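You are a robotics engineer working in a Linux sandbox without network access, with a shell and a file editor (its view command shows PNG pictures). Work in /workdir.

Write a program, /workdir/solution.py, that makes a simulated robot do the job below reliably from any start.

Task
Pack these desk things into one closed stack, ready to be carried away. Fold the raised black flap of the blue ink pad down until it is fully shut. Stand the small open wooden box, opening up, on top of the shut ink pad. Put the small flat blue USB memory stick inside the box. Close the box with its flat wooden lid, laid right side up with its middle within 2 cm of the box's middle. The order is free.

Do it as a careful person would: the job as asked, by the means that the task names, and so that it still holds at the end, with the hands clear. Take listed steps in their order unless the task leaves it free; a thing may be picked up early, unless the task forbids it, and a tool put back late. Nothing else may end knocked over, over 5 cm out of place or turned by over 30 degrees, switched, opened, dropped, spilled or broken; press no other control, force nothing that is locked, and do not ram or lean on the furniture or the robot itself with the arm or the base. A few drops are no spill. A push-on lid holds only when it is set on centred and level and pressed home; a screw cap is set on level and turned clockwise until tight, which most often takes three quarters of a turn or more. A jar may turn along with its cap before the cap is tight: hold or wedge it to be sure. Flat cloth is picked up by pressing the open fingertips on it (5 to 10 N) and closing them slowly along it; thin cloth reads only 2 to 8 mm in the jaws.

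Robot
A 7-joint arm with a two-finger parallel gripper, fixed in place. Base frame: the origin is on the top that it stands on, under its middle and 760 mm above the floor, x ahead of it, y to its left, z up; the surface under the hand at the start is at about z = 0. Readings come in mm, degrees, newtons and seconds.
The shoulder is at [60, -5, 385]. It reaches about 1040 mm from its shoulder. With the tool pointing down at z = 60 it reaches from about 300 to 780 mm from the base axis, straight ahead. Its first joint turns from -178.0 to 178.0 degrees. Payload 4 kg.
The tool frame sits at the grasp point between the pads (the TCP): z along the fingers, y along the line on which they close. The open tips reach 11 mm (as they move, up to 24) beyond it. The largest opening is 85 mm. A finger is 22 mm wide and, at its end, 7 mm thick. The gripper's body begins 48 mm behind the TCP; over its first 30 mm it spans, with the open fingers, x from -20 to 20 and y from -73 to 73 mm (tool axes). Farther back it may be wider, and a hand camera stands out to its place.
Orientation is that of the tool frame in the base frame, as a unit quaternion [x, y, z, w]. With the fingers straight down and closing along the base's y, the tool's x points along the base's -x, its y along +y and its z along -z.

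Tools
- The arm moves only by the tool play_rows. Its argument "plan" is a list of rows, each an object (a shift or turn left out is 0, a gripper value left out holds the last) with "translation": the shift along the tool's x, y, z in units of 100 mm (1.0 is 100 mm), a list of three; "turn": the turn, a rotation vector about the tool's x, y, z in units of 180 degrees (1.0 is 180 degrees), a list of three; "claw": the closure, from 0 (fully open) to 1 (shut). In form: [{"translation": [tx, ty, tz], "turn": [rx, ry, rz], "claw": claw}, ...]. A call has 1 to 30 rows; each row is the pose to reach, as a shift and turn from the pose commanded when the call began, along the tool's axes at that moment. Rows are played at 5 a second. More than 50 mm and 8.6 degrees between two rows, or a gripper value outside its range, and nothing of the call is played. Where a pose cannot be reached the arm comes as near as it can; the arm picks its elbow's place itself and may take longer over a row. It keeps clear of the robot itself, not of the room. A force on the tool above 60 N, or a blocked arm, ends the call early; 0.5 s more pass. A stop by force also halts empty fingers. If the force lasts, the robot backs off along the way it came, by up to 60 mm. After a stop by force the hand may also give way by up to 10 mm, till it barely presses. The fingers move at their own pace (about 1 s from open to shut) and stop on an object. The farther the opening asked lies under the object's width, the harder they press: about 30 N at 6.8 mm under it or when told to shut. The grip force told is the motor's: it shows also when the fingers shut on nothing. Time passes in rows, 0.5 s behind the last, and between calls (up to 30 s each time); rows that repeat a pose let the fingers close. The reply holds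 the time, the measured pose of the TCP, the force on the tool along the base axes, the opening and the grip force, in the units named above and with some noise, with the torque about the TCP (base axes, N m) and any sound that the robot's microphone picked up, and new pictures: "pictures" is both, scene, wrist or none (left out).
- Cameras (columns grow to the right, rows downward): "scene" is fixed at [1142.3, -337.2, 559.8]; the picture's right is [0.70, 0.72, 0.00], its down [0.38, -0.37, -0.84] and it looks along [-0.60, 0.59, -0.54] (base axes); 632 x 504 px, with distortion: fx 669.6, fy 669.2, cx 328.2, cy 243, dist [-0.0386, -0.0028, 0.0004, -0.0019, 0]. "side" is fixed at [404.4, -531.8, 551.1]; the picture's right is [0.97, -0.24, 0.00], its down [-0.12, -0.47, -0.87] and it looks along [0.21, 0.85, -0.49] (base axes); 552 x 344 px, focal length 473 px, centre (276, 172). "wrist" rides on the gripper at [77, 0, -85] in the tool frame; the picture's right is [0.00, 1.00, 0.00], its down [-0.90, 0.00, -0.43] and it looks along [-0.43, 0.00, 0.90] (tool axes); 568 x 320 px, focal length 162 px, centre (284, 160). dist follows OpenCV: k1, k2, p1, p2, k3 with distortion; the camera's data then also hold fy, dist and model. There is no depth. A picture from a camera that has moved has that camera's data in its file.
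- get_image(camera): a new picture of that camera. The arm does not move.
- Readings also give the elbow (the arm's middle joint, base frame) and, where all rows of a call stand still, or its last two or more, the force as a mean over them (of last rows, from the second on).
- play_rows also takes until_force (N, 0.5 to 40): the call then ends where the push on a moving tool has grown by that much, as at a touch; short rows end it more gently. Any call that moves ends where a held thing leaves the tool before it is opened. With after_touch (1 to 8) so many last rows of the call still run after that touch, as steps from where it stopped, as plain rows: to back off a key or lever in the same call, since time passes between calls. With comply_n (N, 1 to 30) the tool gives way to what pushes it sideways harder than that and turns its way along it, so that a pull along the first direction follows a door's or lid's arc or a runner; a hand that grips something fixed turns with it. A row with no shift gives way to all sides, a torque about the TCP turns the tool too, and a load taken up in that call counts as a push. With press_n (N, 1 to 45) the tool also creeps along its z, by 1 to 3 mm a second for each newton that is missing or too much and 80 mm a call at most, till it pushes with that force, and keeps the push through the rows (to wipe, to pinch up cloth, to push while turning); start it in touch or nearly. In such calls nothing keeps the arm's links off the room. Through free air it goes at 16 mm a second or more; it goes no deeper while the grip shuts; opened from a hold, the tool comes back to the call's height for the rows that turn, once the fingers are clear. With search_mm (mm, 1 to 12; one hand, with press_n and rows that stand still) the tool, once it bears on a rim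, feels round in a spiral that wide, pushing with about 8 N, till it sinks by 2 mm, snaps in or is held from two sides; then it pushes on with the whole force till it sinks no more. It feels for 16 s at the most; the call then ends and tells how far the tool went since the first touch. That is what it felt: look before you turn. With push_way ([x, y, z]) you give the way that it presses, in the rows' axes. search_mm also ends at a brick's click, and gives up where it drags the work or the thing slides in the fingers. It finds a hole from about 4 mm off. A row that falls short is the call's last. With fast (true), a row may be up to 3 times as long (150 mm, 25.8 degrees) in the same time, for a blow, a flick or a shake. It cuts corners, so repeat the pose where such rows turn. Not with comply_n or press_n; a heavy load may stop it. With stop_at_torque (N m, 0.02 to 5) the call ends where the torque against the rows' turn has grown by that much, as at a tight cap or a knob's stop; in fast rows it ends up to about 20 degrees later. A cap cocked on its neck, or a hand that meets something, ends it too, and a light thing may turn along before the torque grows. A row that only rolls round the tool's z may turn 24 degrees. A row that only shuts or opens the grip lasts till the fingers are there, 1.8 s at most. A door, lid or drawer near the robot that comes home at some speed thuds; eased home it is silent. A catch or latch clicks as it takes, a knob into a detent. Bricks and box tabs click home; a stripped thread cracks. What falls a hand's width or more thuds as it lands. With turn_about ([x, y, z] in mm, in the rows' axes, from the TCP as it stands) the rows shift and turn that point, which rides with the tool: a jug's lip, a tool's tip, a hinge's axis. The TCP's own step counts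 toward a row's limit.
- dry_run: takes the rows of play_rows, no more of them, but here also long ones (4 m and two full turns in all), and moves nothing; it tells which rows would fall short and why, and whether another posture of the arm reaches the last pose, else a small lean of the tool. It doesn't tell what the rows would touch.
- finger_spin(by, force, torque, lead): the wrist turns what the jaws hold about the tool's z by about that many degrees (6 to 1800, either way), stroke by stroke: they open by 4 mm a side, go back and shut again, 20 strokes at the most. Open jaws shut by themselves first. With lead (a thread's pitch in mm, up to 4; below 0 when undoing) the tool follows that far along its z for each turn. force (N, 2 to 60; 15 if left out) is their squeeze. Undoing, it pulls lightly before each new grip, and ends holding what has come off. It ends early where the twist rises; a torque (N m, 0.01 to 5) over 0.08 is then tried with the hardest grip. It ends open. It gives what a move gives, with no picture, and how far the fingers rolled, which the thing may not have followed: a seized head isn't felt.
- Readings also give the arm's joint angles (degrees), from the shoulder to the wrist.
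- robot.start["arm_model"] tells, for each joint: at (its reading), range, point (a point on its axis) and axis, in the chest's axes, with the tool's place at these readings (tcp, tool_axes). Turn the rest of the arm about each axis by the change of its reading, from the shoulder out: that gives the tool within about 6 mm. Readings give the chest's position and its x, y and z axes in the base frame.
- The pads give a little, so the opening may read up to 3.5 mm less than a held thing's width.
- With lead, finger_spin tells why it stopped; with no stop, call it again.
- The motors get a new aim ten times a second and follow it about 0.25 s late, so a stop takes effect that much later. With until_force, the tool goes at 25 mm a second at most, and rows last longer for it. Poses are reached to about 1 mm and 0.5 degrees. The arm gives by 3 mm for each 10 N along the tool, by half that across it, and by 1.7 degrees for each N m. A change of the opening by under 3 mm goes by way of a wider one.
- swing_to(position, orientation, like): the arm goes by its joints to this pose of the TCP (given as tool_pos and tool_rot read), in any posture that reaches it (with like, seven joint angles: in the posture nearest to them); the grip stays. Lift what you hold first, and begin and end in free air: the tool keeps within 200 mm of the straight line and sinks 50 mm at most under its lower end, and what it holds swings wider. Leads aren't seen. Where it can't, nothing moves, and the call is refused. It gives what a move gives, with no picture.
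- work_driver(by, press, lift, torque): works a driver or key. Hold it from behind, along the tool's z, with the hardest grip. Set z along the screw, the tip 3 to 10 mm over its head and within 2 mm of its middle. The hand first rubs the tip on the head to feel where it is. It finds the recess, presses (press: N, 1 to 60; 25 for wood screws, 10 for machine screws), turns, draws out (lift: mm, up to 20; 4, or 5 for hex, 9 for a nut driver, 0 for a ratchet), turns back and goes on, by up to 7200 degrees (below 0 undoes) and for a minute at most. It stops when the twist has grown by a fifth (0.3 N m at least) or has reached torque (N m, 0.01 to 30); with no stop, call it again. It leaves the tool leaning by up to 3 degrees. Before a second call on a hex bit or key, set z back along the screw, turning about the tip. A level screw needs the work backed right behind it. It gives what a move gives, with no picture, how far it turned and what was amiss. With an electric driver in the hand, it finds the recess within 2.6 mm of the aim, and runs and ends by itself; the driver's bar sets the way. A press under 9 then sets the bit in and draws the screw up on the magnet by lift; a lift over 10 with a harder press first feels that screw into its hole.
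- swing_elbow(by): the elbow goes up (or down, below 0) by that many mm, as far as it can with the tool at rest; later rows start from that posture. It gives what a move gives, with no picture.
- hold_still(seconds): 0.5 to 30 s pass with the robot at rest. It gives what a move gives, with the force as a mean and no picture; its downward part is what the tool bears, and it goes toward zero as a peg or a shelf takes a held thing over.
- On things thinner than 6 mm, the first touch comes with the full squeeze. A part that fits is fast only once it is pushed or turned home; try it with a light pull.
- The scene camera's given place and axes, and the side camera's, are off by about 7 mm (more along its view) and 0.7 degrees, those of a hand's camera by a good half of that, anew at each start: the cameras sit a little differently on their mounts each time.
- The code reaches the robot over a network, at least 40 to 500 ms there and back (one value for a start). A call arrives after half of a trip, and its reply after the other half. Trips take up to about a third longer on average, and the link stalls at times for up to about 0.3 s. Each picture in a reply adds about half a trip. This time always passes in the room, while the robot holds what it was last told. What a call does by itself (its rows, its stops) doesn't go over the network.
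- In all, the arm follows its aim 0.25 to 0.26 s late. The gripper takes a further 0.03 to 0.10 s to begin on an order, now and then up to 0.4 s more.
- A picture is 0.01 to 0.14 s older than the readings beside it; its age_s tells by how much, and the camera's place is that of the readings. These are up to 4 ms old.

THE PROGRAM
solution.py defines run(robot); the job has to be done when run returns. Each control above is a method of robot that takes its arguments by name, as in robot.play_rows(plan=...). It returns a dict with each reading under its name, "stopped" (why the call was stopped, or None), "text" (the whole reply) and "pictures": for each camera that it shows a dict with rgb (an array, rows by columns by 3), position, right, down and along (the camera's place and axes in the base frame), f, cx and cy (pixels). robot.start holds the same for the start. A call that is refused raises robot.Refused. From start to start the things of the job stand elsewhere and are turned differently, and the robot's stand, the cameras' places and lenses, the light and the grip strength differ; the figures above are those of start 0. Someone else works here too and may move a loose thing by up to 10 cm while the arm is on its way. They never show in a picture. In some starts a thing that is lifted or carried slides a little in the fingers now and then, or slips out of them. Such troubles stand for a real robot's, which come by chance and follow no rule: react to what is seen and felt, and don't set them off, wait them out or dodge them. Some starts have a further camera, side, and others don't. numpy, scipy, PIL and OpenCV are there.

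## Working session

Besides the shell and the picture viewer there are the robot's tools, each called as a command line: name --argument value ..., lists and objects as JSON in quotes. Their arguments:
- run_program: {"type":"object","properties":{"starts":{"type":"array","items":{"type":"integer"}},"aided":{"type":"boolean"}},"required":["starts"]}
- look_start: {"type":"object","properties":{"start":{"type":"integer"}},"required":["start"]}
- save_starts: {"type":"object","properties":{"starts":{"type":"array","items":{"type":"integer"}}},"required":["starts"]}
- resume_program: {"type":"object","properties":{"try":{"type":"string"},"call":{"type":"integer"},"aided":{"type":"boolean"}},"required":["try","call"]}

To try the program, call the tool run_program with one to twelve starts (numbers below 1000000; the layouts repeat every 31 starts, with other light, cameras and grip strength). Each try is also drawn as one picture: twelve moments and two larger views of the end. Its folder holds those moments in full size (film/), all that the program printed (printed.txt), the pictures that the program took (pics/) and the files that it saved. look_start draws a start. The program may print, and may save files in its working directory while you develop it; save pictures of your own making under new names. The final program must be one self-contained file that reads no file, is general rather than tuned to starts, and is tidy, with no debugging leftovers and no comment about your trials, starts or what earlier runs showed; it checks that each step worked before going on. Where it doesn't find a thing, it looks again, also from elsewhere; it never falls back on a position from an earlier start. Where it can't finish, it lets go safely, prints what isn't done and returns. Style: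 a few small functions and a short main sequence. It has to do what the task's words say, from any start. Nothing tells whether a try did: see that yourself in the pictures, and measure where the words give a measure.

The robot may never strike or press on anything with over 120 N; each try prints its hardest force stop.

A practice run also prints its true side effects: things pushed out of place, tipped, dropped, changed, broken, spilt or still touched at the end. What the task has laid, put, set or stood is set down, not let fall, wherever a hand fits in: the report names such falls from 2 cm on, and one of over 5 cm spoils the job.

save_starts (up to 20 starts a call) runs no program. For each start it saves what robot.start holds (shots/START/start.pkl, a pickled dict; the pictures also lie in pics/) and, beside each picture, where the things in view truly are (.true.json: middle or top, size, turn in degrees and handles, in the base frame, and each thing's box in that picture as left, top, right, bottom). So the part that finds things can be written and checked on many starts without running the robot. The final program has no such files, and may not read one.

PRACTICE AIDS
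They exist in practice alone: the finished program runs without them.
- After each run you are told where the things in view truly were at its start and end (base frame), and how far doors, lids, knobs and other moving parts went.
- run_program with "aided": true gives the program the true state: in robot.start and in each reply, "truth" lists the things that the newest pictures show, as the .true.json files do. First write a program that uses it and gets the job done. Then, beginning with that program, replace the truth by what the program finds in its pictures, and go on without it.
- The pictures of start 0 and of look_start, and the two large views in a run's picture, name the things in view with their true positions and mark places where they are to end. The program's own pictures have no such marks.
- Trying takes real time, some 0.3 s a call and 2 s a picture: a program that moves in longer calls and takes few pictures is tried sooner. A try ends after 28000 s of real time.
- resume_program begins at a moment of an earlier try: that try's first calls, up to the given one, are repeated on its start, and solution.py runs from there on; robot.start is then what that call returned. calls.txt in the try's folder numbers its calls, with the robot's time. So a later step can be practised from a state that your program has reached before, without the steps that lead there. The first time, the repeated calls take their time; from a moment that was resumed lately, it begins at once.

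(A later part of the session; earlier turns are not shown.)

```bash
cd /workdir && wc -l dev/main.py && cat -n dev/main.py | sed -n 1,420p
```

```text
809 dev/main.py
     1	"""Packs the ink pad, the wooden box, the memory stick and the lid into one closed stack.
     2	
     3	Lengths are in mm and angles in degrees. A thing's frame sits in the middle of its underside,
     4	with x along its long side.
     5	"""
     6	from collections import namedtuple
     7	from itertools import combinations, product
     8	
     9	import cv2
    10	import numpy as np
    11	from scipy.optimize import least_squares
    12	from scipy.spatial.transform import Rotation
    13	
    14	UP = np.array([0.0, 0.0, 1.0])
    15	SHOULDER = np.array([60.0, 0.0, 385.0])
    16	HAND_LENGTH = 309.5
    17	FULLY_OPEN = 85
    18	LOOK_HEIGHT = 110
    19	
    20	# Colours as (brightness, pinkness, yellowness) relative to the desk: mean and spread.
    21	COLOURS = {
    22	    "desk": ((-0.05, 0.0, 0.0), (0.25, 0.018, 0.06)),
    23	    "floor": ((-0.8, 0.3, 0.05), (0.4, 0.07, 0.1)),
    24	    "pale wood": ((-0.05, 0.068, -0.07), (0.22, 0.018, 0.035)),
    25	    "dark wood": ((-0.5, 0.11, -0.03), (0.3, 0.022, 0.045)),
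    26	    "ink": ((-1.0, 0.24, -1.04), (0.4, 0.07, 0.13)),
    27	    "blue": ((-0.5, 0.05, -0.68), (0.45, 0.08, 0.14)),
    28	    "black": ((-1.6, 0.04, -0.27), (0.6, 0.07, 0.14)),
    29	}
    30	
    31	# A level rectangle of edges. wall: seen from outside (1), from inside (-1) or always (0).
    32	# shade: its outside is mostly brighter (1), darker (-1) or either (0).
    33	Outline = namedtuple("Outline", "half_length half_width height wall shade")
    34	# colours: its own, then what may lie in it. likeness, edges: the least of each that counts as found.
    35	# seat: its height over the desk in the finished stack. outlines: its top comes first.
    36	Kind = namedtuple("Kind", "name colours likeness edges seat outlines")
    37	OPEN_PAD = Kind("open ink pad", ("ink",), 0.5, 1.2, 0, (Outline(48.5, 29.7, 13, 0, -1),))
    38	PAD = Kind("shut ink pad", ("black",), 0.5, 1.6, 0, (Outline(54, 35, 16, 0, 1), Outline(55, 36, 2, 1, 1)))
    39	BOX = Kind("box", ("dark wood", "blue"), 0.1, 3.1, 16,
    40	           (Outline(48.7, 30.3, 23.5, 0, -1), Outline(45.2, 27, 23.5, 0, 1),
    41	            Outline(49, 31, 0.5, 1, 0), Outline(45, 27, 4, -1, 0)))
    42	LID = Kind("lid", ("pale wood",), 0.3, 1.45, 37, (Outline(48.5, 30.5, 8, 0, -1), Outline(48.7, 30.7, 3.3, 1, 0)))
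    43	STICK = Kind("memory stick", ("blue",), 0.62, 1.4, 20, (Outline(22.3, 9.2, 9.5, 0, 1), Outline(22.5, 9.5, 1, 1, 1)))
    44	STICK_ON_EDGE = STICK._replace(outlines=(Outline(22.3, 4.7, 18.5, 0, 1), Outline(22.5, 5, 1, 1, 1)))
    45	
    46	# How a thing is moved: onto what; its width; the opening to take it and to let it go; the fingertips'
    47	# height over its underside; how far the hand may lean sideways; its height on the way; how exactly it must lie.
    48	Move = namedtuple("Move", "onto width opening release tips roll carry slack")
    49	MOVES = {
    50	    BOX: Move(PAD, 62, 80, 74, 8, 8, 34, 9),
    51	    STICK: Move(BOX, 19, 32, 24, -0.5, 12, 47, 25),
    52	    LID: Move(BOX, 62, 77, 72, 1, 2, 47, 6),
    53	}
    54	
    55	
    56	class Mishap(Exception):
    57	    """A step went wrong in a way that looking and trying again may mend."""
    58	
    59	
    60	class Stuck(Exception):
    61	    """The job cannot be finished."""
    62	
    63	
    64	# ---------------------------------------------------------------- geometry
    65	
    66	def turn(rotation_vectors):
    67	    return Rotation.from_rotvec(rotation_vectors, degrees=True).as_matrix()
    68	
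    69	
    70	def turn_vector(axes):
    71	    return Rotation.from_matrix(axes).as_rotvec(degrees=True)
    72	
    73	
    74	def wrap(angle, period=360):
    75	    return (angle + period / 2) % period - period / 2
    76	
    77	
    78	def bearing(vector):
    79	    return np.degrees(np.arctan2(vector[1], vector[0]))
    80	
    81	
    82	def apart(a, b):
    83	    return np.linalg.norm((a - b)[..., :2], axis=-1)
    84	
    85	
    86	def grid(middle, half, step):
    87	    x, y = np.meshgrid(*[np.arange(-half, half + step / 2, step)] * 2)
    88	    return middle + np.stack([x, y, 0 * x], -1)
    89	
    90	
    91	class Pose(namedtuple("Pose", "at axes")):
    92	    def point(self, local):
    93	        return self.at + np.asarray(local) @ self.axes.T
    94	
    95	    def then(self, other):
    96	        return Pose(self.point(other.at), self.axes @ other.axes)
    97	
    98	    def inverse(self):
    99	        return Pose(-self.at @ self.axes, self.axes.T)
   100	
   101	    def moved(self, by):
   102	        return Pose(self.at + by, self.axes)
   103	
   104	    def turned(self, yaw):
   105	        return Pose(self.at, self.axes @ turn(UP * yaw))
   106	
   107	    def level(self, height):
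   108	        return Pose(np.r_[self.at[:2], height], turn(UP * bearing(self.axes[:, 0])))
   109	
   110	    def tilt(self):
   111	        return np.degrees(np.arccos(min(1, self.axes[2, 2])))
   112	
   113	
   114	# ---------------------------------------------------------------- pictures
   115	
   116	def sample(image, pixels):
   117	    flat = pixels.reshape(len(pixels), -1, 2).astype(np.float32)
   118	    return cv2.remap(image, flat, None, cv2.INTER_LINEAR).reshape(pixels.shape[:-1] + image.shape[2:])
   119	
   120	
   121	class Camera:
   122	    """A picture's geometry; mount corrects the given place (shift and turn in the camera's axes)."""
   123	
   124	    def __init__(self, picture, mount):
   125	        given = Pose(np.array(picture["position"]), np.column_stack([picture[k] for k in ("right", "down", "along")]))
   126	        self.origin, self.axes = given.then(Pose(mount[:3], turn(mount[3:6])))
   127	        self.focal, self.centre = picture["f"], np.array([picture["cx"], picture["cy"]]) - 0.5
   128	
   129	    def pixels(self, points):
   130	        local = (points - self.origin) @ self.axes
   131	        return local[..., :2] / np.maximum(local[..., 2:], 1) * self.focal + self.centre
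   132	
   133	    def on_plane(self, pixels, height):
   134	        rays = np.c_[(pixels - self.centre) / self.focal, np.ones(len(pixels))] @ self.axes.T
   135	        return self.origin + rays * (height - self.origin[2]) / rays[:, 2:]
   136	
   137	
   138	def tones(rgb):
   139	    """Brightness, pinkness and yellowness relative to the desk, which cancels exposure and colour cast."""
   140	    red, green, blue = np.moveaxis(np.log(cv2.GaussianBlur(np.float32(rgb), (0, 0), 0.7) + 8), -1, 0)
   141	    tone = np.dstack([green, red - green - 0.7 * (green - blue), green - blue])
   142	    wood = (green > np.median(green) - 0.1) & (green - blue > 0.15) & (red > green - 0.05)
   143	    return tone - np.median(tone[wood if wood.any() else ~wood], axis=0)
   144	
   145	
   146	class View(Camera):
   147	    """A picture as maps: each colour's likelihood, the edges' slopes and what is not hidden."""
   148	
   149	    def __init__(self, picture, mount=np.zeros(6)):
   150	        super().__init__(picture, mount)
   151	        tone = tones(picture["rgb"])
   152	        odds = {name: np.exp(-0.5 * np.square((tone - mean) / spread).sum(-1)) / np.prod(spread)
   153	                for name, (mean, spread) in COLOURS.items()}
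   154	        total = sum(odds.values()) + 2
   155	        self.colour = {name: np.float32(odd / total) for name, odd in odds.items()}
   156	        shade = np.dstack([2 * np.exp(tone[..., 0] / 2), 3 * tone[..., 1], 1.3 * tone[..., 2]])
   157	        slopes = np.gradient(shade, axis=(1, 0))
   158	        busy = cv2.GaussianBlur(np.sqrt(np.square(slopes).sum((0, 3))), (0, 0), 2)
   159	        self.slopes = [slope / (0.04 + 1.6 * busy[..., None]) for slope in slopes]
   160	        self.clear = np.ones_like(busy)
   161	        for polygon in picture.get("hidden", ()):
   162	            self.hide(polygon)
   163	
   164	    def hide(self, polygon):
   165	        for image in (self.clear, *self.slopes):
   166	            cv2.fillPoly(image, [np.int32(self.pixels(polygon))], 0)
   167	
   168	
   169	def share(views, colour, points):
   170	    """How far each point has this colour in the views that show it; 0.5 where none does."""
   171	    seen, votes = 0.1, 0.05
   172	    for view in views:
   173	        pixels = view.pixels(points)
   174	        clear = sample(view.clear, pixels)
   175	        seen, votes = seen + clear, votes + clear * sample(view.colour[colour], pixels)
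   176	    return votes / seen
   177	
   178	
   179	# ---------------------------------------------------------------- calibration on the desk's grain
   180	
   181	def grain(picture, camera, points):
   182	    """The wood grain at these points of the desk as a grey image, and where there is wood."""
   183	    red, green, blue = np.moveaxis(sample(np.float32(picture["rgb"]), camera.pixels(points)), -1, 0)
   184	    wood = (red > 1.1 * blue) & (green > 0.62 * red) & (green > 0.45 * np.percentile(picture["rgb"][..., 1], 85))
   185	    wood = cv2.erode(np.uint8(wood), np.ones((15, 15)))
   186	    grey = np.log(red + green + blue + 10)
   187	    detail = cv2.GaussianBlur(grey, (0, 0), 0.8) - cv2.GaussianBlur(grey, (0, 0), 5)
   188	    return np.clip(detail, -0.06, 0.06) * wood, wood
   189	
   190	
   191	def grain_matches(pictures, mount, middle, levels):
   192	    """Pixels of pairs of pictures that show the same spot of the desk."""
   193	    points = grid(middle, 240, 1.5)
   194	    cameras = [Camera(picture, mount) for picture in pictures]
   195	    maps = [grain(picture, camera, points) for picture, camera in zip(pictures, cameras)]
   196	    for i, j in combinations(range(len(pictures)), 2):
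   197	        first, second = (np.uint8(128 + 2000 * maps[k][0]) for k in (i, j))
   198	        both = cv2.erode(maps[i][1] & maps[j][1], np.ones((15, 15)))
   199	        spots = cv2.goodFeaturesToTrack(first, 150, 0.02, 10, mask=both, blockSize=11)
   200	        if spots is None:
   201	            continue
   202	        there = cv2.calcOpticalFlowPyrLK(first, second, spots, None, maxLevel=levels)[0]
   203	        back = cv2.calcOpticalFlowPyrLK(second, first, there, None, maxLevel=levels)[0]
   204	        good = apart(back, spots)[:, 0] < 0.5
   205	        yield [(k, cameras[k].pixels(points[0, 0] + np.pad(1.5 * cells[good, 0], ((0, 0), (0, 1)))))
   206	               for k, cells in ((i, spots), (j, there))]
   207	
   208	
   209	def calibrate(pictures, middle, desk=None):
   210	    """The hand camera's mount and the desk's height (unless given) at which the pictures agree."""
   211	    def agreement(height):
   212	        points = grid(np.r_[middle[:2], height], 200, 4)
   213	        maps = np.array([grain(picture, Camera(picture, np.zeros(6)), points)[0] for picture in pictures])
   214	        return np.square(maps.sum(0)).sum() / (np.square(maps).sum() + 1e-9)
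   215	
   216	    def misfit(guess):
   217	        cameras = [Camera(picture, guess) for picture in pictures]
   218	        gaps = [cameras[i].on_plane(a, guess[6]) - cameras[j].on_plane(b, guess[6]) for (i, a), (j, b) in matches]
   219	        prior = np.r_[guess[:3] / 10, guess[3:6]]
   220	        known = [] if desk is None else np.full(500, guess[6] - desk)
   221	        return np.concatenate([gap[:, :2].ravel() for gap in gaps] + [prior, known])
   222	
   223	    guess = np.r_[np.zeros(6), max(range(-100, 101, 10), key=agreement) if desk is None else desk]
   224	    for levels in (2, 0):
   225	        matches = list(grain_matches(pictures, guess, np.r_[middle[:2], guess[6]], levels))
   226	        guess = least_squares(misfit, guess, loss="soft_l1").x
   227	        guess = least_squares(misfit, guess, loss="cauchy", f_scale=0.5).x
   228	    return guess[:6], guess[6]
   229	
   230	
   231	# ---------------------------------------------------------------- finding things
   232	
   233	def candidates(kind, views, near, radius, step=2.5):
   234	    """The two best level poses round near whose top has the kind's colour while its surroundings don't."""
   235	    top = kind.outlines[0]
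   236	    points = grid(near + UP * 0.7 * top.height, radius + 70, step)
   237	    colour = share(views, kind.colours[0], points)
   238	    yaws, scores = np.arange(0, 180, 6), []
   239	    for yaw in yaws:
   240	        x, y, _ = np.moveaxis(abs(grid(0, 75, step) @ turn(UP * yaw)), -1, 0)
   241	        outside = np.maximum(x - top.half_length, y - top.half_width)
   242	        inner, ring = outside < 0, (outside > 4) & (outside < 16)
   243	        scores.append(cv2.filter2D(colour, -1, np.float32(inner / inner.sum() - ring / ring.sum())))
   244	    best = np.where(apart(points, near) < radius, np.max(scores, 0), 0)
   245	    for _ in range(2):
   246	        cell = np.unravel_index(best.argmax(), best.shape)
   247	        yield best[cell], Pose(np.r_[points[cell][:2], near[2]], turn(UP * yaws[np.argmax(scores, 0)[cell]]))
   248	        best[apart(points, points[cell]) < 30] = 0
   249	
   250	
   251	def sides(outline, margin=0):
   252	    """Points along the four sides of an outline grown by margin."""
   253	    along = np.linspace(-0.85, 0.85, 12)
   254	    return np.array([np.c_[(x - y * along) * outline.half_length + x * margin,
   255	                           (y + x * along) * outline.half_width + y * margin, 0 * along + outline.height]
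   256	                     for x, y in ((1, 0), (-1, 0), (0, 1), (0, -1))])
   257	
   258	
   259	def edge_strength(kind, view, at, axes):
   260	    """For many poses, how clearly the view shows the kind's edges there."""
   261	    points = np.concatenate([sides(outline) for outline in kind.outlines])
   262	    _, _, _, wall, shade = np.repeat(kind.outlines, 4, axis=0).T
   263	    normals = np.tile([(1, 0, 0), (-1, 0, 0), (0, 1, 0), (0, -1, 0)], (len(kind.outlines), 1)) * wall[:, None]
   264	    normals[:, 2] = wall == 0
   265	    to_base = axes.transpose(0, 2, 1)
   266	    world = points @ to_base[:, None] + at[:, None, None]
   267	    visible = np.clip((normals @ to_base * (view.origin - world[:, :, 0])).sum(-1) / 20, 0, 1)
   268	    pixels = view.pixels(world)
   269	    run = pixels[:, :, -1:] - pixels[:, :, :1]
   270	    run /= np.linalg.norm(run, axis=-1, keepdims=True) + 1e-6
   271	    dx, dy = (sample(slope, pixels).reshape(*pixels.shape[:2], 2, -1, 3).mean(3) for slope in view.slopes)
   272	    outward = dy * run[..., :1] - dx * run[..., 1:]
   273	    outward[..., 0] *= np.where(outward[..., 0] * shade[:, None] < 0, 0.3, 1)
   274	    return (np.log1p(np.linalg.norm(outward, axis=-1)).mean(-1) * visible).sum(-1)
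   275	
   276	
   277	def fit(kind, views, pose, spread=(3, 3, 0, 0, 0, 3)):
   278	    """Shifts and turns the pose, by about spread in its own axes, until its edges match the views."""
   279	    random = np.random.default_rng(0)
   280	    freedom = np.count_nonzero(spread)
   281	    steps = random.normal(0, spread, (100 * freedom ** 2, 6))
   282	    for done in range(4 * freedom):
   283	        at, axes = pose.point(steps[:, :3]), pose.axes @ turn(steps[:, 3:])
   284	        score = np.mean([edge_strength(kind, view, at, axes) for view in views], axis=0)
   285	        elite = steps[np.argsort(-score)[:20]]
   286	        a, b, c = elite[random.integers(20, size=(3, 180))]
   287	        steps = np.r_[elite, a + (b - c) / 3 + random.normal(0, spread, a.shape) / 4 * 0.5 ** (done / freedom)]
   288	    return score.max(), Pose(at[score.argmax()], axes[score.argmax()])
   289	
   290	
   291	def likeness(kind, views, pose):
   292	    """Near 1 where the top has the kind's colour and that colour ends on all four sides."""
   293	    top = kind.outlines[0]
   294	    inside = sum(share(views, colour, pose.point(sides(top) * (0.7, 0.5, 1))).mean() for colour in kind.colours)
   295	    outside = share(views, kind.colours[0], pose.point(sides(top, 8 + 0.6 * top.height) * (1, 1, 0.5))).mean(1)
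   296	    return min(inside, 1) - np.sort(outside)[-2:].mean()
   297	
   298	
   299	def locate(kind, views, areas, may_lean=False):
   300	    """The kind's pose within the areas (middle at the height of its underside, radius), or None."""
   301	    guesses = sorted((guess for area in areas for guess in candidates(kind, views, *area)), key=lambda g: -g[0])
   302	    guesses = [pose for score, pose in guesses[:4] if score > max(0.2, 0.6 * guesses[0][0])]
   303	    fits = [(*fit(kind, views, pose), kind) for pose in guesses]
   304	    if may_lean and guesses:
   305	        edges, pose = fit(kind, views, guesses[0], (4, 4, 6, 0 if kind is STICK else 12, 12, 4))
   306	        if pose.point(sides(kind.outlines[0]) * (1, 1, 0))[..., 2].min() > min(at[2] for at, _ in areas) - 7:
   307	            fits.append((edges / 1.2, pose, kind))
   308	    if kind is STICK:
   309	        fits += [(*fit(STICK_ON_EDGE, views, pose), STICK_ON_EDGE) for pose in guesses[:2]]
   310	    for edges, pose, shape in sorted(fits, key=lambda f: -f[0]):
   311	        if edges > kind.edges and likeness(shape, views, pose) > kind.likeness:
   312	            return pose if shape is kind else pose.then(Pose((0, 4.7, 9.5), turn([90, 0, 0])))
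   313	    return None
   314	
   315	
   316	def leaning_lid(views, box):
   317	    """The lid's pose if it stands against a side of the box, too steep and shaded to be located; else None."""
   318	    starts = [box.turned(yaw).then(Pose((0, 40, 8), turn([-60, 0, 0]))) for yaw in (0, 180)]
   319	    _, pose = max((fit(LID, views, start, (20, 4, 4, 8, 4, 4)) for start in starts), key=lambda f: f[0])
   320	    return pose if share(views, "desk", pose.point(sides(LID.outlines[0], -10))).mean() < 0.15 else None
   321	
   322	
   323	def confirm(kind, view, pose):
   324	    """The pose refined in a new view that may show only part of the thing, or None if it has been moved."""
   325	    now = fit(kind, [view], pose)[1]
   326	    bare = share([view], "desk", now.point(sides(kind.outlines[0], -4))).mean(1)
   327	    return now if bare.max() < 0.65 and apart(now.at, pose.at) < 6 else None
   328	
   329	
   330	# ---------------------------------------------------------------- the arm
   331	
   332	def tip_reach(opening):
   333	    """How far the fingertips reach beyond the TCP."""
   334	    return np.sqrt(57.15 ** 2 - (opening / 2 - 4.9) ** 2) - 32.6
   335	
   336	
   337	def wrist(pose):
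   338	    return pose.point(-HAND_LENGTH * UP) - SHOULDER
   339	
   340	
   341	def wrist_roll(pose):
   342	    """The hand's turn against the arm: 0 with the camera on the far side."""
   343	    return wrap(bearing(pose.axes[:, 1]) + 90 - bearing(wrist(pose)))
   344	
   345	
   346	def strain(pose):
   347	    """How awkward a hand pose is for the arm; over 8 it is out of reach."""
   348	    reach, out = np.linalg.norm(wrist(pose)), apart(wrist(pose), 0)
   349	    comfort = (wrist_roll(pose) / 125) ** 4 + max(0, reach - 620) / 100 + max(0, 430 - out) / 50
   350	    return comfort + max(0, reach - 714, 265 - reach)
   351	
   352	
   353	def hand_axes(yaw, pitch=0, roll=0):
   354	    """Fingers down, the camera towards yaw; pitch tips the fingers that way."""
   355	    return Rotation.from_euler("ZYX", [yaw, -pitch, 180 + roll], degrees=True).as_matrix()
   356	
   357	
   358	def fingertips_at(point, axes, opening):
   359	    """The hand pose whose fingertips are round the point, their lowest corner at its height."""
   360	    corner = 11 * abs(axes[2, 0]) + (opening / 2 + 4) * abs(axes[2, 1])
   361	    return Pose(point + corner * UP - tip_reach(opening) * axes[:, 2], axes)
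   362	
   363	
   364	def tip_height(pose, opening):
   365	    return pose.at[2] - fingertips_at(0, pose.axes, opening).at[2]
   366	
   367	
   368	def easiest(effort, yaws=(0, 180), max_roll=0):
   369	    """The hand axes with the least effort(axes) and lean, and that cost."""
   370	    options = product(yaws, range(-15, 56, 5), range(-max_roll, max_roll + 1, 2))
   371	    return min(((effort(hand_axes(yaw, pitch, roll)) + (pitch / (25 if pitch > 0 else 12)) ** 2
   372	                 + (roll / (max_roll + 0.1)) ** 2 + yaw % 180 / 90, hand_axes(yaw, pitch, roll))
   373	                for yaw, pitch, roll in options), key=lambda option: option[0])
   374	
   375	
   376	class Hand:
   377	    def __init__(self, robot):
   378	        self.robot, self.held_width = robot, None
   379	        self.read(robot.start)
   380	
   381	    def read(self, reply):
   382	        self.pose = Pose(np.array(reply["tool_pos"]), Rotation.from_quat(reply["tool_rot"]).as_matrix())
   383	        self.opening, self.joints = reply["opening"], np.array(reply["joint angles"])
   384	        stopped = reply.get("stopped") or ""
   385	        if self.held_width and (self.opening < self.held_width - 4 or "left the tool" in stopped):
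   386	            self.held_width = None
   387	            raise Mishap("the thing slipped out of the fingers")
   388	        return stopped
   389	
   390	    def follow(self, poses, step=40, **limits):
   391	        """Moves through the poses in straight lines; true if a touch (until_force) ended the move."""
   392	        path = [self.pose]
   393	        for goal in poses:
   394	            start = path[-1]
   395	            shift, twist = goal.at - start.at, turn_vector(start.axes.T @ goal.axes)
   396	            count = int(max(np.linalg.norm(shift) / step, np.linalg.norm(twist) / 8)) + 1
   397	            path += [Pose(start.at + shift * part, start.axes @ turn(twist * part))
   398	                     for part in np.arange(1, count + 1) / count]
   399	        for first in range(1, len(path), 30):
   400	            rows = [self.pose.inverse().then(pose) for pose in path[first:first + 30]]
   401	            plan = [{"translation": (row.at / 100).tolist(), "turn": (turn_vector(row.axes) / 180).tolist()}
   402	                    for row in rows]
   403	            stopped = self.read(self.robot.play_rows(plan=plan, **limits))
   404	            if "as was asked" in stopped:
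   405	                return True
   406	            if "left the tool" in stopped:
   407	                return self.follow(path[first:], step, **limits)
   408	            if stopped:
   409	                raise Mishap(stopped)
   410	        return False
   411	
   412	    def travel(self, goal):
   413	        """Moves through free air on an arc round the base, turning the hand the way that the last joint allows."""
   414	        start = self.pose
   415	        sweep = UP * wrap(bearing(goal.at) - bearing(start.at))
   416	        roll = self.joints[6] + wrap(wrist_roll(start) - self.joints[6])
   417	        swing = UP * (wrist_roll(goal) - roll + wrap(bearing(wrist(goal)) - bearing(wrist(start))))
   418	        lean = turn_vector((turn(swing) @ start.axes).T @ goal.axes)
   419	        legs = int(max(abs(swing[2]) / 45, abs(sweep[2]) / 15)) + 1
   420	        for part in np.arange(1, legs + 1) / legs:
```

```bash
cd /workdir && cat -n dev/main.py | sed -n 420,830p
```

```text
   420	        for part in np.arange(1, legs + 1) / legs:
   421	            at = turn(sweep * part) @ (start.at + (turn(-sweep) @ goal.at - start.at) * part)
   422	            self.follow([Pose(at, turn(swing * part) @ start.axes @ turn(lean * part))])
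   423	            self.tuck_elbow()
   424	        self.follow([goal])
   425	
   426	    def tuck_elbow(self):
   427	        """Keeps the elbow high and a little to the left; turning the hand makes it sag sideways."""
   428	        off = 20 - self.joints[2]
   429	        if abs(off) > 10:
   430	            like = self.joints + off * np.array([0.55, 0, 1, 0, -0.7, 0, 0.55])
   431	            quaternion = Rotation.from_matrix(self.pose.axes).as_quat()
   432	            try:
   433	                self.read(self.robot.swing_to(position=self.pose.at.tolist(), orientation=quaternion.tolist(),
   434	                                              like=like.tolist()))
   435	            except self.robot.Refused:
   436	                self.read(self.robot.swing_elbow(by=300))
   437	
   438	    def rise_to(self, height):
   439	        if height > self.pose.at[2] + 3:
   440	            self.follow([self.pose.moved(UP * (height - self.pose.at[2]))], step=20)
   441	
   442	    def reach_round(self, grasp, thing, opening):
   443	        """Comes down from above until the open fingers are at grasp; true if something is in their way."""
   444	        self.travel(grasp.moved(UP * 60))
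   445	        self.set_opening(opening)
   446	        touched = self.follow([grasp.moved(20 * thing.axes[:, 2]), grasp], step=5, until_force=4)
   447	        return touched and tip_height(thing.inverse().then(self.pose), opening) > 3
   448	
   449	    def set_opening(self, width):
   450	        self.held_width = None
   451	        self.read(self.robot.play_rows(plan=[{"claw": 1 - width / FULLY_OPEN}]))
   452	
   453	    def picture(self):
   454	        """A picture from the hand camera, with the outlines of the fingers that hide part of it."""
   455	        picture = self.robot.get_image(camera="wrist")["pictures"]["wrist"]
   456	        gap, tip = self.opening / 2 - 1, tip_reach(self.opening) + 2
   457	        finger = np.array([(12, gap + 10, tip), (12, gap, tip), (-12, gap, tip), (-12, gap, -35),
   458	                           (-12, 0, -35), (-12, 0, -60), (20, 80, -60), (16, 45 + gap / 2, -25)])
   459	        return dict(picture, hidden=[self.pose.point(finger * (1, side, 1)) for side in (-1, 1)])
   460	
   461	
   462	# ---------------------------------------------------------------- keeping track of the things
   463	
   464	class Bench:
   465	    """The hand, the calibration, where each thing was last seen and where it last lay on the desk."""
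   466	
   467	    def __init__(self, robot):
   468	        self.robot, self.hand = robot, Hand(robot)
   469	        self.mount, self.desk, self.squared = np.zeros(6), 0.0, False
   470	        self.pictures, self.views, self.seen, self.home = [], [], {}, {}
   471	        self.middle = self.hand.pose.at * (1, 1, 0)
   472	
   473	    def view(self):
   474	        return View(self.hand.picture(), self.mount)
   475	
   476	    def perches(self, kind, views, near, radius):
   477	        """The areas round near where the kind may lie higher than the desk: on the stack or on the lid."""
   478	        areas = []
   479	        if PAD in self.seen and apart(near, self.seen[PAD].at) < radius:
   480	            areas += [(self.seen[PAD].at + UP * height, 80) for height in {kind.seat, min(20, kind.seat)}]
   481	        if kind is not LID and (lid := locate(LID, views, [(np.r_[near[:2], self.desk], 100)])):
   482	            areas.append((lid.point(UP * LID.outlines[0].height), 55))
   483	        return areas
   484	
   485	    def note(self, kinds, views, near, radius, close=False):
   486	        """Looks for the kinds round near, in close views also leaning or off the desk; returns those found."""
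   487	        found = {}
   488	        for kind in kinds:
   489	            loose = close and kind in MOVES
   490	            areas = [(np.r_[near[:2], self.desk], radius)] + (self.perches(kind, views, near, radius) if loose else [])
   491	            if pose := locate(kind, views, areas, may_lean=loose):
   492	                found[kind] = self.seen[kind] = pose
   493	        return found
   494	
   495	    def glance(self, kinds):
   496	        """A rough look for the kinds with the fixed camera."""
   497	        picture = self.robot.get_image(camera="scene")["pictures"]["scene"]
   498	        return self.note(kinds, [View(picture)], self.middle, 500)
   499	
   500	    def survey(self, sideways=0):
   501	        """Pictures from four sides, high over the middle of the things."""
   502	        outward = self.middle - SHOULDER * (1, 1, 0)
   503	        centre = Pose(SHOULDER * (1, 1, 0), turn(UP * bearing(outward)))
   504	        distance, way = np.clip(np.linalg.norm(outward), 380, 560), 1 if self.hand.joints[6] > 0 else -1
   505	        self.hand.set_opening(FULLY_OPEN)
   506	        pictures = []
   507	        for out, height, yaw, pitch in (0, 220, 100, 0), (50, 190, 35, 15), (-30, 170, -35, 0), (30, 190, -100, 15):
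   508	            self.hand.travel(centre.then(Pose((distance + out, sideways, height), hand_axes(way * yaw, pitch))))
   509	            pictures.append(self.hand.picture())
   510	        return pictures
   511	
   512	    def look(self, spot):
   513	        """Two close views of a spot: one from above, one from a little towards the middle."""
   514	        def stand(axes):
   515	            back = axes[:, 0] * (1, 1, 0) * (17 + 140 * axes[2, 0])
   516	            return spot.level(self.desk).then(Pose(UP * LOOK_HEIGHT - back, axes))
   517	
   518	        first = stand(easiest(lambda axes: strain(stand(axes)), (0, 90, 180, 270))[1])
   519	        self.hand.rise_to(self.desk + LOOK_HEIGHT)
   520	        self.hand.set_opening(FULLY_OPEN)
   521	        self.views = []
   522	        for pose in first.moved(70 * turn(UP * bearing(self.middle - spot.at))[:, 0]), first:
   523	            self.hand.travel(pose)
   524	            self.views.append(self.view())
   525	        return self.views
   526	
   527	    def find(self, kind):
   528	        """The kind's pose from close by, searching more widely if it is not where it was last seen."""
   529	        for sideways in (0, 0, 60, -60, 0):
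   530	            for _ in range(2 if kind in self.seen else 0):
   531	                spot = self.seen[kind]
   532	                if not self.note([kind], self.look(spot), spot.at, 200, close=True):
   533	                    break
   534	                if apart(spot.at, self.seen[kind].at) < 40:
   535	                    return self.seen[kind]
   536	            self.hand.rise_to(self.desk + LOOK_HEIGHT)
   537	            views = [View(picture, self.mount) for picture in self.survey(sideways)]
   538	            found = self.note([kind], views, self.middle, 380) or self.glance([kind])
   539	            if not found and kind is LID and (pose := leaning_lid(self.look(self.seen[BOX]), self.seen[BOX])):
   540	                self.seen[LID] = pose
   541	                return pose
   542	        self.seen.pop(kind, None)
   543	        raise Stuck(f"the {kind.name} is not to be found")
   544	
   545	
   546	def get_bearings(bench):
   547	    """Finds the things roughly, calibrates the hand camera over them and finds them again with it."""
   548	    kinds = (OPEN_PAD, BOX, STICK, LID)
   549	    if bench.glance(kinds):
   550	        bench.middle = np.mean([pose.at for pose in bench.seen.values()], axis=0)
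   551	    bench.pictures = bench.survey()
   552	    bench.mount, bench.desk = calibrate(bench.pictures, bench.hand.pose.at)
   553	    if bench.note(kinds, [View(picture, bench.mount) for picture in bench.pictures], bench.middle, 350):
   554	        bench.middle = np.mean([pose.at for pose in bench.seen.values()], axis=0) * (1, 1, 0)
   555	    return True
   556	
   557	
   558	# ---------------------------------------------------------------- the flap
   559	
   560	def on_flap(angle, out, behind=0):
   561	    """A point by the flap, in the pad's frame with x away from the hinge."""
   562	    return np.array([-37, 0, 8]) + turn([0, -angle, 0]) @ (out, 0, behind)
   563	
   564	
   565	def flap_shows(views, front):
   566	    """How far the views show a raised black flap at the back of this pad frame."""
   567	    points = np.array([[on_flap(110, out) + (0, y, 0) for y in range(-45, 46, 10)] for out in range(25, 66, 10)])
   568	    return share(views, "black", front.point(points)).mean()
   569	
   570	
   571	def fold_flap(bench, front):
   572	    """Sweeps the shut fingers over the flap from behind and presses it home; returns the height felt."""
   573	    hand = bench.hand
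   574	    path = [on_flap(angle, 58, 8) - (11, 0, 0) for angle in range(110, 9, -10)]
   575	    path.insert(0, path[0] - (22, 0, 0))
   576	
   577	    def pose_at(point, axes):
   578	        return front.then(Pose(point - tip_reach(0) * axes[:, 2], axes))
   579	
   580	    _, axes = easiest(lambda axes: max(strain(pose_at(path[k], axes)) for k in (0, -1)), max_roll=10)
   581	    behind = pose_at(path[0], axes)
   582	    hand.travel(behind.moved(UP * 40))
   583	    if hand.follow([behind], until_force=3) or flap_shows([bench.view()], front) < 0.45:
   584	        raise Mishap("the flap is not where it was")
   585	    hand.set_opening(0)
   586	    hand.follow([pose_at(point, axes) for point in path], step=12, until_force=8)
   587	    if not hand.follow([hand.pose.moved(-18 * UP)], step=0.35, until_force=4):
   588	        raise Mishap("the fingers missed the flap")
   589	    return tip_height(hand.pose, 0)
   590	
   591	
   592	def shut_flap(bench):
   593	    """Folds the flap down; true if it is then felt and seen to be shut."""
   594	    pad = bench.find(OPEN_PAD)
   595	    front = max(pad.turned(90), pad.turned(-90), key=lambda pose: flap_shows(bench.views, pose))
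   596	    desk = fold_flap(bench, front) - PAD.outlines[0].height
   597	    if abs(desk - bench.desk) > 6 or bench.note([OPEN_PAD], bench.look(pad), pad.at, 200, close=True):
   598	        return False
   599	    bench.mount, bench.desk = calibrate(bench.pictures, bench.middle, desk + 0.5)
   600	    bench.seen[PAD] = pad
   601	    bench.find(PAD)
   602	    return True
   603	
   604	
   605	# ---------------------------------------------------------------- moving things
   606	
   607	def seat(bench, kind):
   608	    """Where the kind belongs, going by where the thing under it was last seen."""
   609	    return bench.seen[MOVES[kind].onto].level(bench.desk + kind.seat)
   610	
   611	
   612	def in_place(bench, kind):
   613	    if kind not in bench.seen or MOVES[kind].onto not in bench.seen:
   614	        return False
   615	    off = seat(bench, kind).inverse().then(bench.seen[kind])
   616	    askew = 0 if kind is STICK else max(abs(wrap(bearing(off.axes[:, 0]), 180)), off.tilt())
   617	    return max(np.linalg.norm(off.at[:2]), askew) < MOVES[kind].slack and abs(off.at[2]) < 5
   618	
   619	
   620	def on_rim(bench, pose):
   621	    return pose.at[2] > bench.desk + LID.seat - 5
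   622	
   623	
   624	def covers_box(bench):
   625	    """Whether the lid lies on the box so nearly right that a squeeze from the sides will line the two up."""
   626	    if LID not in bench.home:
   627	        return False
   628	    off = seat(bench, LID).inverse().then(bench.seen[LID])
   629	    return all(abs(off.at) < (5, 18, 5)) and max(abs(wrap(bearing(off.axes[:, 0]), 180)), off.tilt()) < 8
   630	
   631	
   632	def either_way(pose, grip):
   633	    """The easier of the two hand poses that put a thing, held at grip, at this pose or turned half round."""
   634	    return min((pose.turned(yaw).then(grip.inverse()) for yaw in (0, 180)), key=strain)
   635	
   636	
   637	def drag(bench, kind):
   638	    """Slides a thing that cannot be gripped where it lies towards bare desk, under the shut fingertips."""
   639	    hand, pose = bench.hand, bench.seen[kind]
   640	    ground, top = pose.level(bench.desk), pose.point(4 * UP)
   641	    ends = [ground.turned(yaw).point((55, 0, 0)) for yaw in range(0, 360, 30) if yaw % 180]
   642	    shift = max(ends, key=lambda end: share(bench.views, "desk", grid(end, 50, 5)).mean()
   643	                - abs(apart(end, SHOULDER) - 500) / 1000) - ground.at
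   644	    shift *= 0.55 if kind is STICK else 1
   645	    frame = Pose(top, turn(UP * bearing(top - bench.seen[PAD].at)))
   646	    _, axes = easiest(lambda axes: strain(frame.then(fingertips_at(0, axes, 0))), max_roll=20)
   647	    touch = frame.then(fingertips_at(0, axes, 0))
   648	    hand.rise_to(bench.desk + LOOK_HEIGHT)
   649	    hand.set_opening(0)
   650	    hand.travel(touch.moved(UP * 55))
   651	    if hand.follow([touch.moved(UP * -8)], step=4, until_force=3) and hand.pose.at[2] < touch.at[2] + 25:
   652	        hand.follow([hand.pose] * 10 + [hand.pose.moved(shift)], step=4, press_n=4)
   653	        bench.seen[kind] = pose.moved(shift / 2)
   654	
   655	
   656	def plan_grasp(bench, kind, pose, tips):
   657	    """The easiest hand pose to take the thing with the fingertips at tips and seat it; None if there is none."""
   658	    move = MOVES[kind]
   659	
   660	    def effort(axes):
   661	        hold = fingertips_at(tips, axes, move.width)
   662	        return strain(pose.then(hold)) + strain(either_way(seat(bench, kind), hold.inverse()))
   663	
   664	    cost, axes = easiest(effort, max_roll=move.roll)
   665	    return pose.then(fingertips_at(tips, axes, move.width)) if cost < 12 and pose.tilt() < 25 else None
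   666	
   667	
   668	def take_hold(bench, kind):
   669	    """Grips the thing; returns its pose in the hand, or None if the fingers don't get at it."""
   670	    hand, move, pose = bench.hand, MOVES[kind], bench.find(kind)
   671	    tips = UP * (bench.desk + BOX.seat + 25 - pose.at[2] if on_rim(bench, pose) else move.tips)
   672	    if pose.at[2] < bench.desk + 3 or kind not in bench.home:
   673	        bench.home[kind] = pose
   674	    grasp = plan_grasp(bench, kind, pose, tips)
   675	    if grasp is None:
   676	        return None
   677	    blocked = hand.reach_round(grasp, pose, move.opening)
   678	    pose = confirm(kind, bench.view(), pose)
   679	    if pose is None:
   680	        raise Mishap(f"the {kind.name} is not where it was")
   681	    if blocked:
   682	        return None
   683	    hand.set_opening(move.width - 9)
   684	    if not -5 < hand.opening - move.width < 4:
   685	        hand.set_opening(move.opening)
   686	        return None
   687	    hand.held_width, grip = hand.opening, hand.pose.inverse().then(pose)
   688	    upright = abs(grip.axes[1, 2]) < 0.05
   689	    return grip.moved((0, -grip.point(tips)[1], 0)) if upright else grip
   690	
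   691	
   692	def take_aim(bench, kind, grip):
   693	    """From beside the seat, measures the held thing and the one it goes onto.
   694	
   695	    Returns the grip, or None if the seat is not ready: moved away or, for the lid, without the stick.
   696	    """
   697	    hand, move = bench.hand, MOVES[kind]
   698	    over = either_way(seat(bench, kind), grip).moved(UP * (move.carry - kind.seat))
   699	    heading = turn(UP * (bearing(over.axes[:, 1]) + 90))
   700	    hand.travel(min((over.moved(heading @ (-45, side, 0)) for side in (-90, 90)),
   701	                    key=lambda pose: strain(pose) + apart(pose.at, hand.pose.at) / 100))
   702	    view = bench.view()
   703	    held = fit(kind, [view], hand.pose.then(grip), (3, 1, 0, 0, 0, 1))[1]
   704	    corners = sides(kind.outlines[0], 4).reshape(-1, 3)
   705	    view.hide(held.point(corners[cv2.convexHull(np.float32(corners[:, :2]), returnPoints=False)[:, 0]]))
   706	    base = confirm(move.onto, view, bench.seen[move.onto])
   707	    if base is None:
   708	        return None
   709	    bench.seen[move.onto] = base
   710	    if kind is LID and (share([view], "blue", base.point(grid(UP * 14, 40, 2) * (1, 0.6, 1))) > 0.6).mean() < 0.02:
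   711	        return None
   712	    return hand.pose.inverse().then(held) if move.onto is PAD or in_place(bench, move.onto) else None
   713	
   714	
   715	def put_down(bench, kind, grip, pose):
   716	    """Lowers the held thing at this pose until it touches, and lets it go."""
   717	    hand, move, goal = bench.hand, MOVES[kind], either_way(pose, grip)
   718	    hand.travel(goal.moved(UP * (bench.desk + move.carry - pose.at[2])))
   719	    hand.follow([goal.moved(UP * 8)], step=5, until_force=3)
   720	    hand.follow([goal.moved(UP * -6)], step=2, until_force=3)
   721	    hand.set_opening(move.release)
   722	
   723	
   724	def transfer(bench, kind):
   725	    """Carries the thing to its seat, or back to the desk if what it goes onto has been moved."""
   726	    hand, move = bench.hand, MOVES[kind]
   727	    grip = take_hold(bench, kind)
   728	    if grip is None:
   729	        if not (kind is LID and on_rim(bench, bench.seen[LID])):
   730	            drag(bench, kind)
   731	        return
   732	    try:
   733	        lift = max(8, bench.desk + move.carry - hand.pose.then(grip).at[2])
   734	        hand.follow([hand.pose.moved(UP * lift)], step=12)
   735	        aimed = take_aim(bench, kind, grip)
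   736	        put_down(bench, kind, aimed or grip, seat(bench, kind) if aimed else bench.home[kind])
   737	    finally:
   738	        if hand.held_width:
   739	            hand.follow([hand.pose.moved(UP * -(move.carry + 5))], step=4, until_force=3)
   740	            hand.set_opening(move.release)
   741	        bench.seen[kind] = hand.pose.then(grip)
   742	    if not aimed:
   743	        bench.find(move.onto)
   744	
   745	
   746	def square_up(bench):
   747	    """Squeezes the lid and the box into line and, if they stand off the pad's middle, sets the two on it."""
   748	    hand, box, middle = bench.hand, bench.seen[BOX], seat(bench, BOX)
   749	    both = box.moved(box.axes[:, 1] * box.inverse().point(bench.seen[LID].at)[1] / 2)
   750	    grasp = plan_grasp(bench, BOX, both, UP * MOVES[BOX].tips)
   751	    if grasp is None or hand.reach_round(grasp, both, FULLY_OPEN):
   752	        return
   753	    grip = grasp.inverse().then(both)
   754	    try:
   755	        hand.set_opening(MOVES[BOX].width - 4)
   756	        if apart(both.at, middle.at) > 4:
   757	            goal = grasp.moved(middle.at - both.at)
   758	            hand.follow([hand.pose.moved(4 * UP), goal.moved(4 * UP), goal.moved(-2 * UP)], step=2, until_force=3)
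   759	        bench.seen[BOX] = hand.pose.then(grip).level(middle.at[2])
   760	    finally:
   761	        hand.set_opening(FULLY_OPEN)
   762	
   763	
   764	def next_to_move(bench):
   765	    """Looks at the stack and returns the lowest thing that is not in place, or None if all are."""
   766	    views, near = bench.look(bench.seen[PAD]), bench.seen[PAD].at
   767	    if LID in bench.home:
   768	        lid = bench.note([LID], views, near, 200, close=True).get(LID) or bench.find(LID)
   769	        if lid.at[2] > bench.desk + 4:
   770	            return None if bench.squared and in_place(bench, BOX) and in_place(bench, LID) else LID
   771	    for kind in BOX, STICK:
   772	        if not (bench.note([kind], views, near, 90, close=True) and in_place(bench, kind)):
   773	            return kind
   774	    return LID
   775	
   776	
   777	def build_stack(bench):
   778	    """Moves the next thing to its seat, or squares up the lid that has been laid on; true if nothing is left."""
   779	    kind = next_to_move(bench)
   780	    bench.squared = kind is LID and not bench.squared and covers_box(bench)
   781	    if bench.squared:
   782	        square_up(bench)
   783	    elif kind:
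   784	        transfer(bench, kind)
   785	    return not kind
   786	
   787	
   788	def persist(step, bench, tries):
   789	    """Repeats a step until it tells that it is done."""
   790	    for _ in range(tries):
   791	        try:
   792	            if step(bench):
   793	                return
   794	        except (Mishap, bench.robot.Refused) as mishap:
   795	            print("Trying again:", mishap)
   796	    raise Stuck("too many tries")
   797	
   798	
   799	def run(robot):
   800	    bench = Bench(robot)
   801	    try:
   802	        persist(get_bearings, bench, 2)
   803	        persist(shut_flap, bench, 5)
   804	        persist(build_stack, bench, 24)
   805	        print("The stack is packed.")
   806	    except Stuck as reason:
   807	        left = [f"the {kind.name} is not in place" for kind in MOVES if not in_place(bench, kind)]
   808	        print(f"Not finished ({reason}):", "; ".join(["the flap is not shut"] * (PAD not in bench.seen) + left))
   809	        bench.hand.rise_to(bench.desk + LOOK_HEIGHT)
```

```bash
cd /workdir && sed -i 's/for at, _ in areas) - 7:/for at, _ in areas) - 13:/' dev/main.py && grep -n "areas) - 13" dev/main.py && cat dev/main.py dev/hook.py > solution.py && python -c "import solution" && awk 'length>120' dev/main.py | wc -l && cat dev/hook.py
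```

```text
306:        if pose.point(sides(kind.outlines[0]) * (1, 1, 0))[..., 2].min() > min(at[2] for at, _ in areas) - 13:
0


# ======== development hooks (not part of the final program)
import pickle as _pickle, time as _time, traceback as _tb
_LOG=[]; _T={}; _PICS=[]; _ST={}
class _Proxy:
    def __init__(s,r): s.r=r; s.start=r.start; s.Refused=r.Refused; s.note(r.start)
    def note(s,x):
        t=x.get('truth')
        if t:
            for y in (t.get('things',t) if isinstance(t,dict) else t): _T[y['name']]=y
    def __getattr__(s,n):
        def f(**k):
            x=getattr(s.r,n)(**k); s.note(x)
            if n=='get_image': pic=x['pictures'][k['camera']]; pic['id']=len(_PICS); _PICS.append(dict(pic=pic,truth=dict(_T),cam=k['camera']))
            else: _LOG.append(('call',n,{a:b for a,b in k.items() if a!='plan'},{a:x.get(a) for a in ('time_s','tool_pos','tool_rot','opening','joint angles','elbow','stopped','heard','wrist_force')}))
            return x
        return f
_vi=View.__init__
def _vinit(self,picture,mount=np.zeros(6)):
    _vi(self,picture,mount); self.id=picture.get('id'); self.mount=np.array(mount)
    if self.id is not None: _PICS[self.id]['pic']=picture
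View.__init__=_vinit
def _plain(x):
    if isinstance(x,Pose): return ('pose',np.array(x.at),np.array(x.axes))
    if isinstance(x,Kind): return x.name
    if isinstance(x,View): return ('view',x.id,x.mount)
    if isinstance(x,(list,tuple)): return [_plain(y) for y in x]
    if isinstance(x,(Bench,dict)): return None
    return x
def _trace(name):
    f=globals()[name]
    def g(*a,**k):
        _LOG.append(('in',name,len(_PICS)))
        try: r=f(*a,**k)
        except Exception as e: _LOG.append(('raise',name,repr(e))); raise
        _LOG.append(('out',name,_plain(a),k,_plain(r))); return r
    globals()[name]=g
for _n in 'confirm locate calibrate fold_flap flap_shows drag take_hold take_aim put_down square_up next_to_move'.split(): _trace(_n)
_run=run
def run(robot):
    t=_time.process_time()
    try: _run(_Proxy(robot))
    except Exception: print(_tb.format_exc()[-700:])
    finally: _pickle.dump(dict(log=_LOG,pics=_PICS,cpu=_time.process_time()-t),open('log.pkl','wb'))
```

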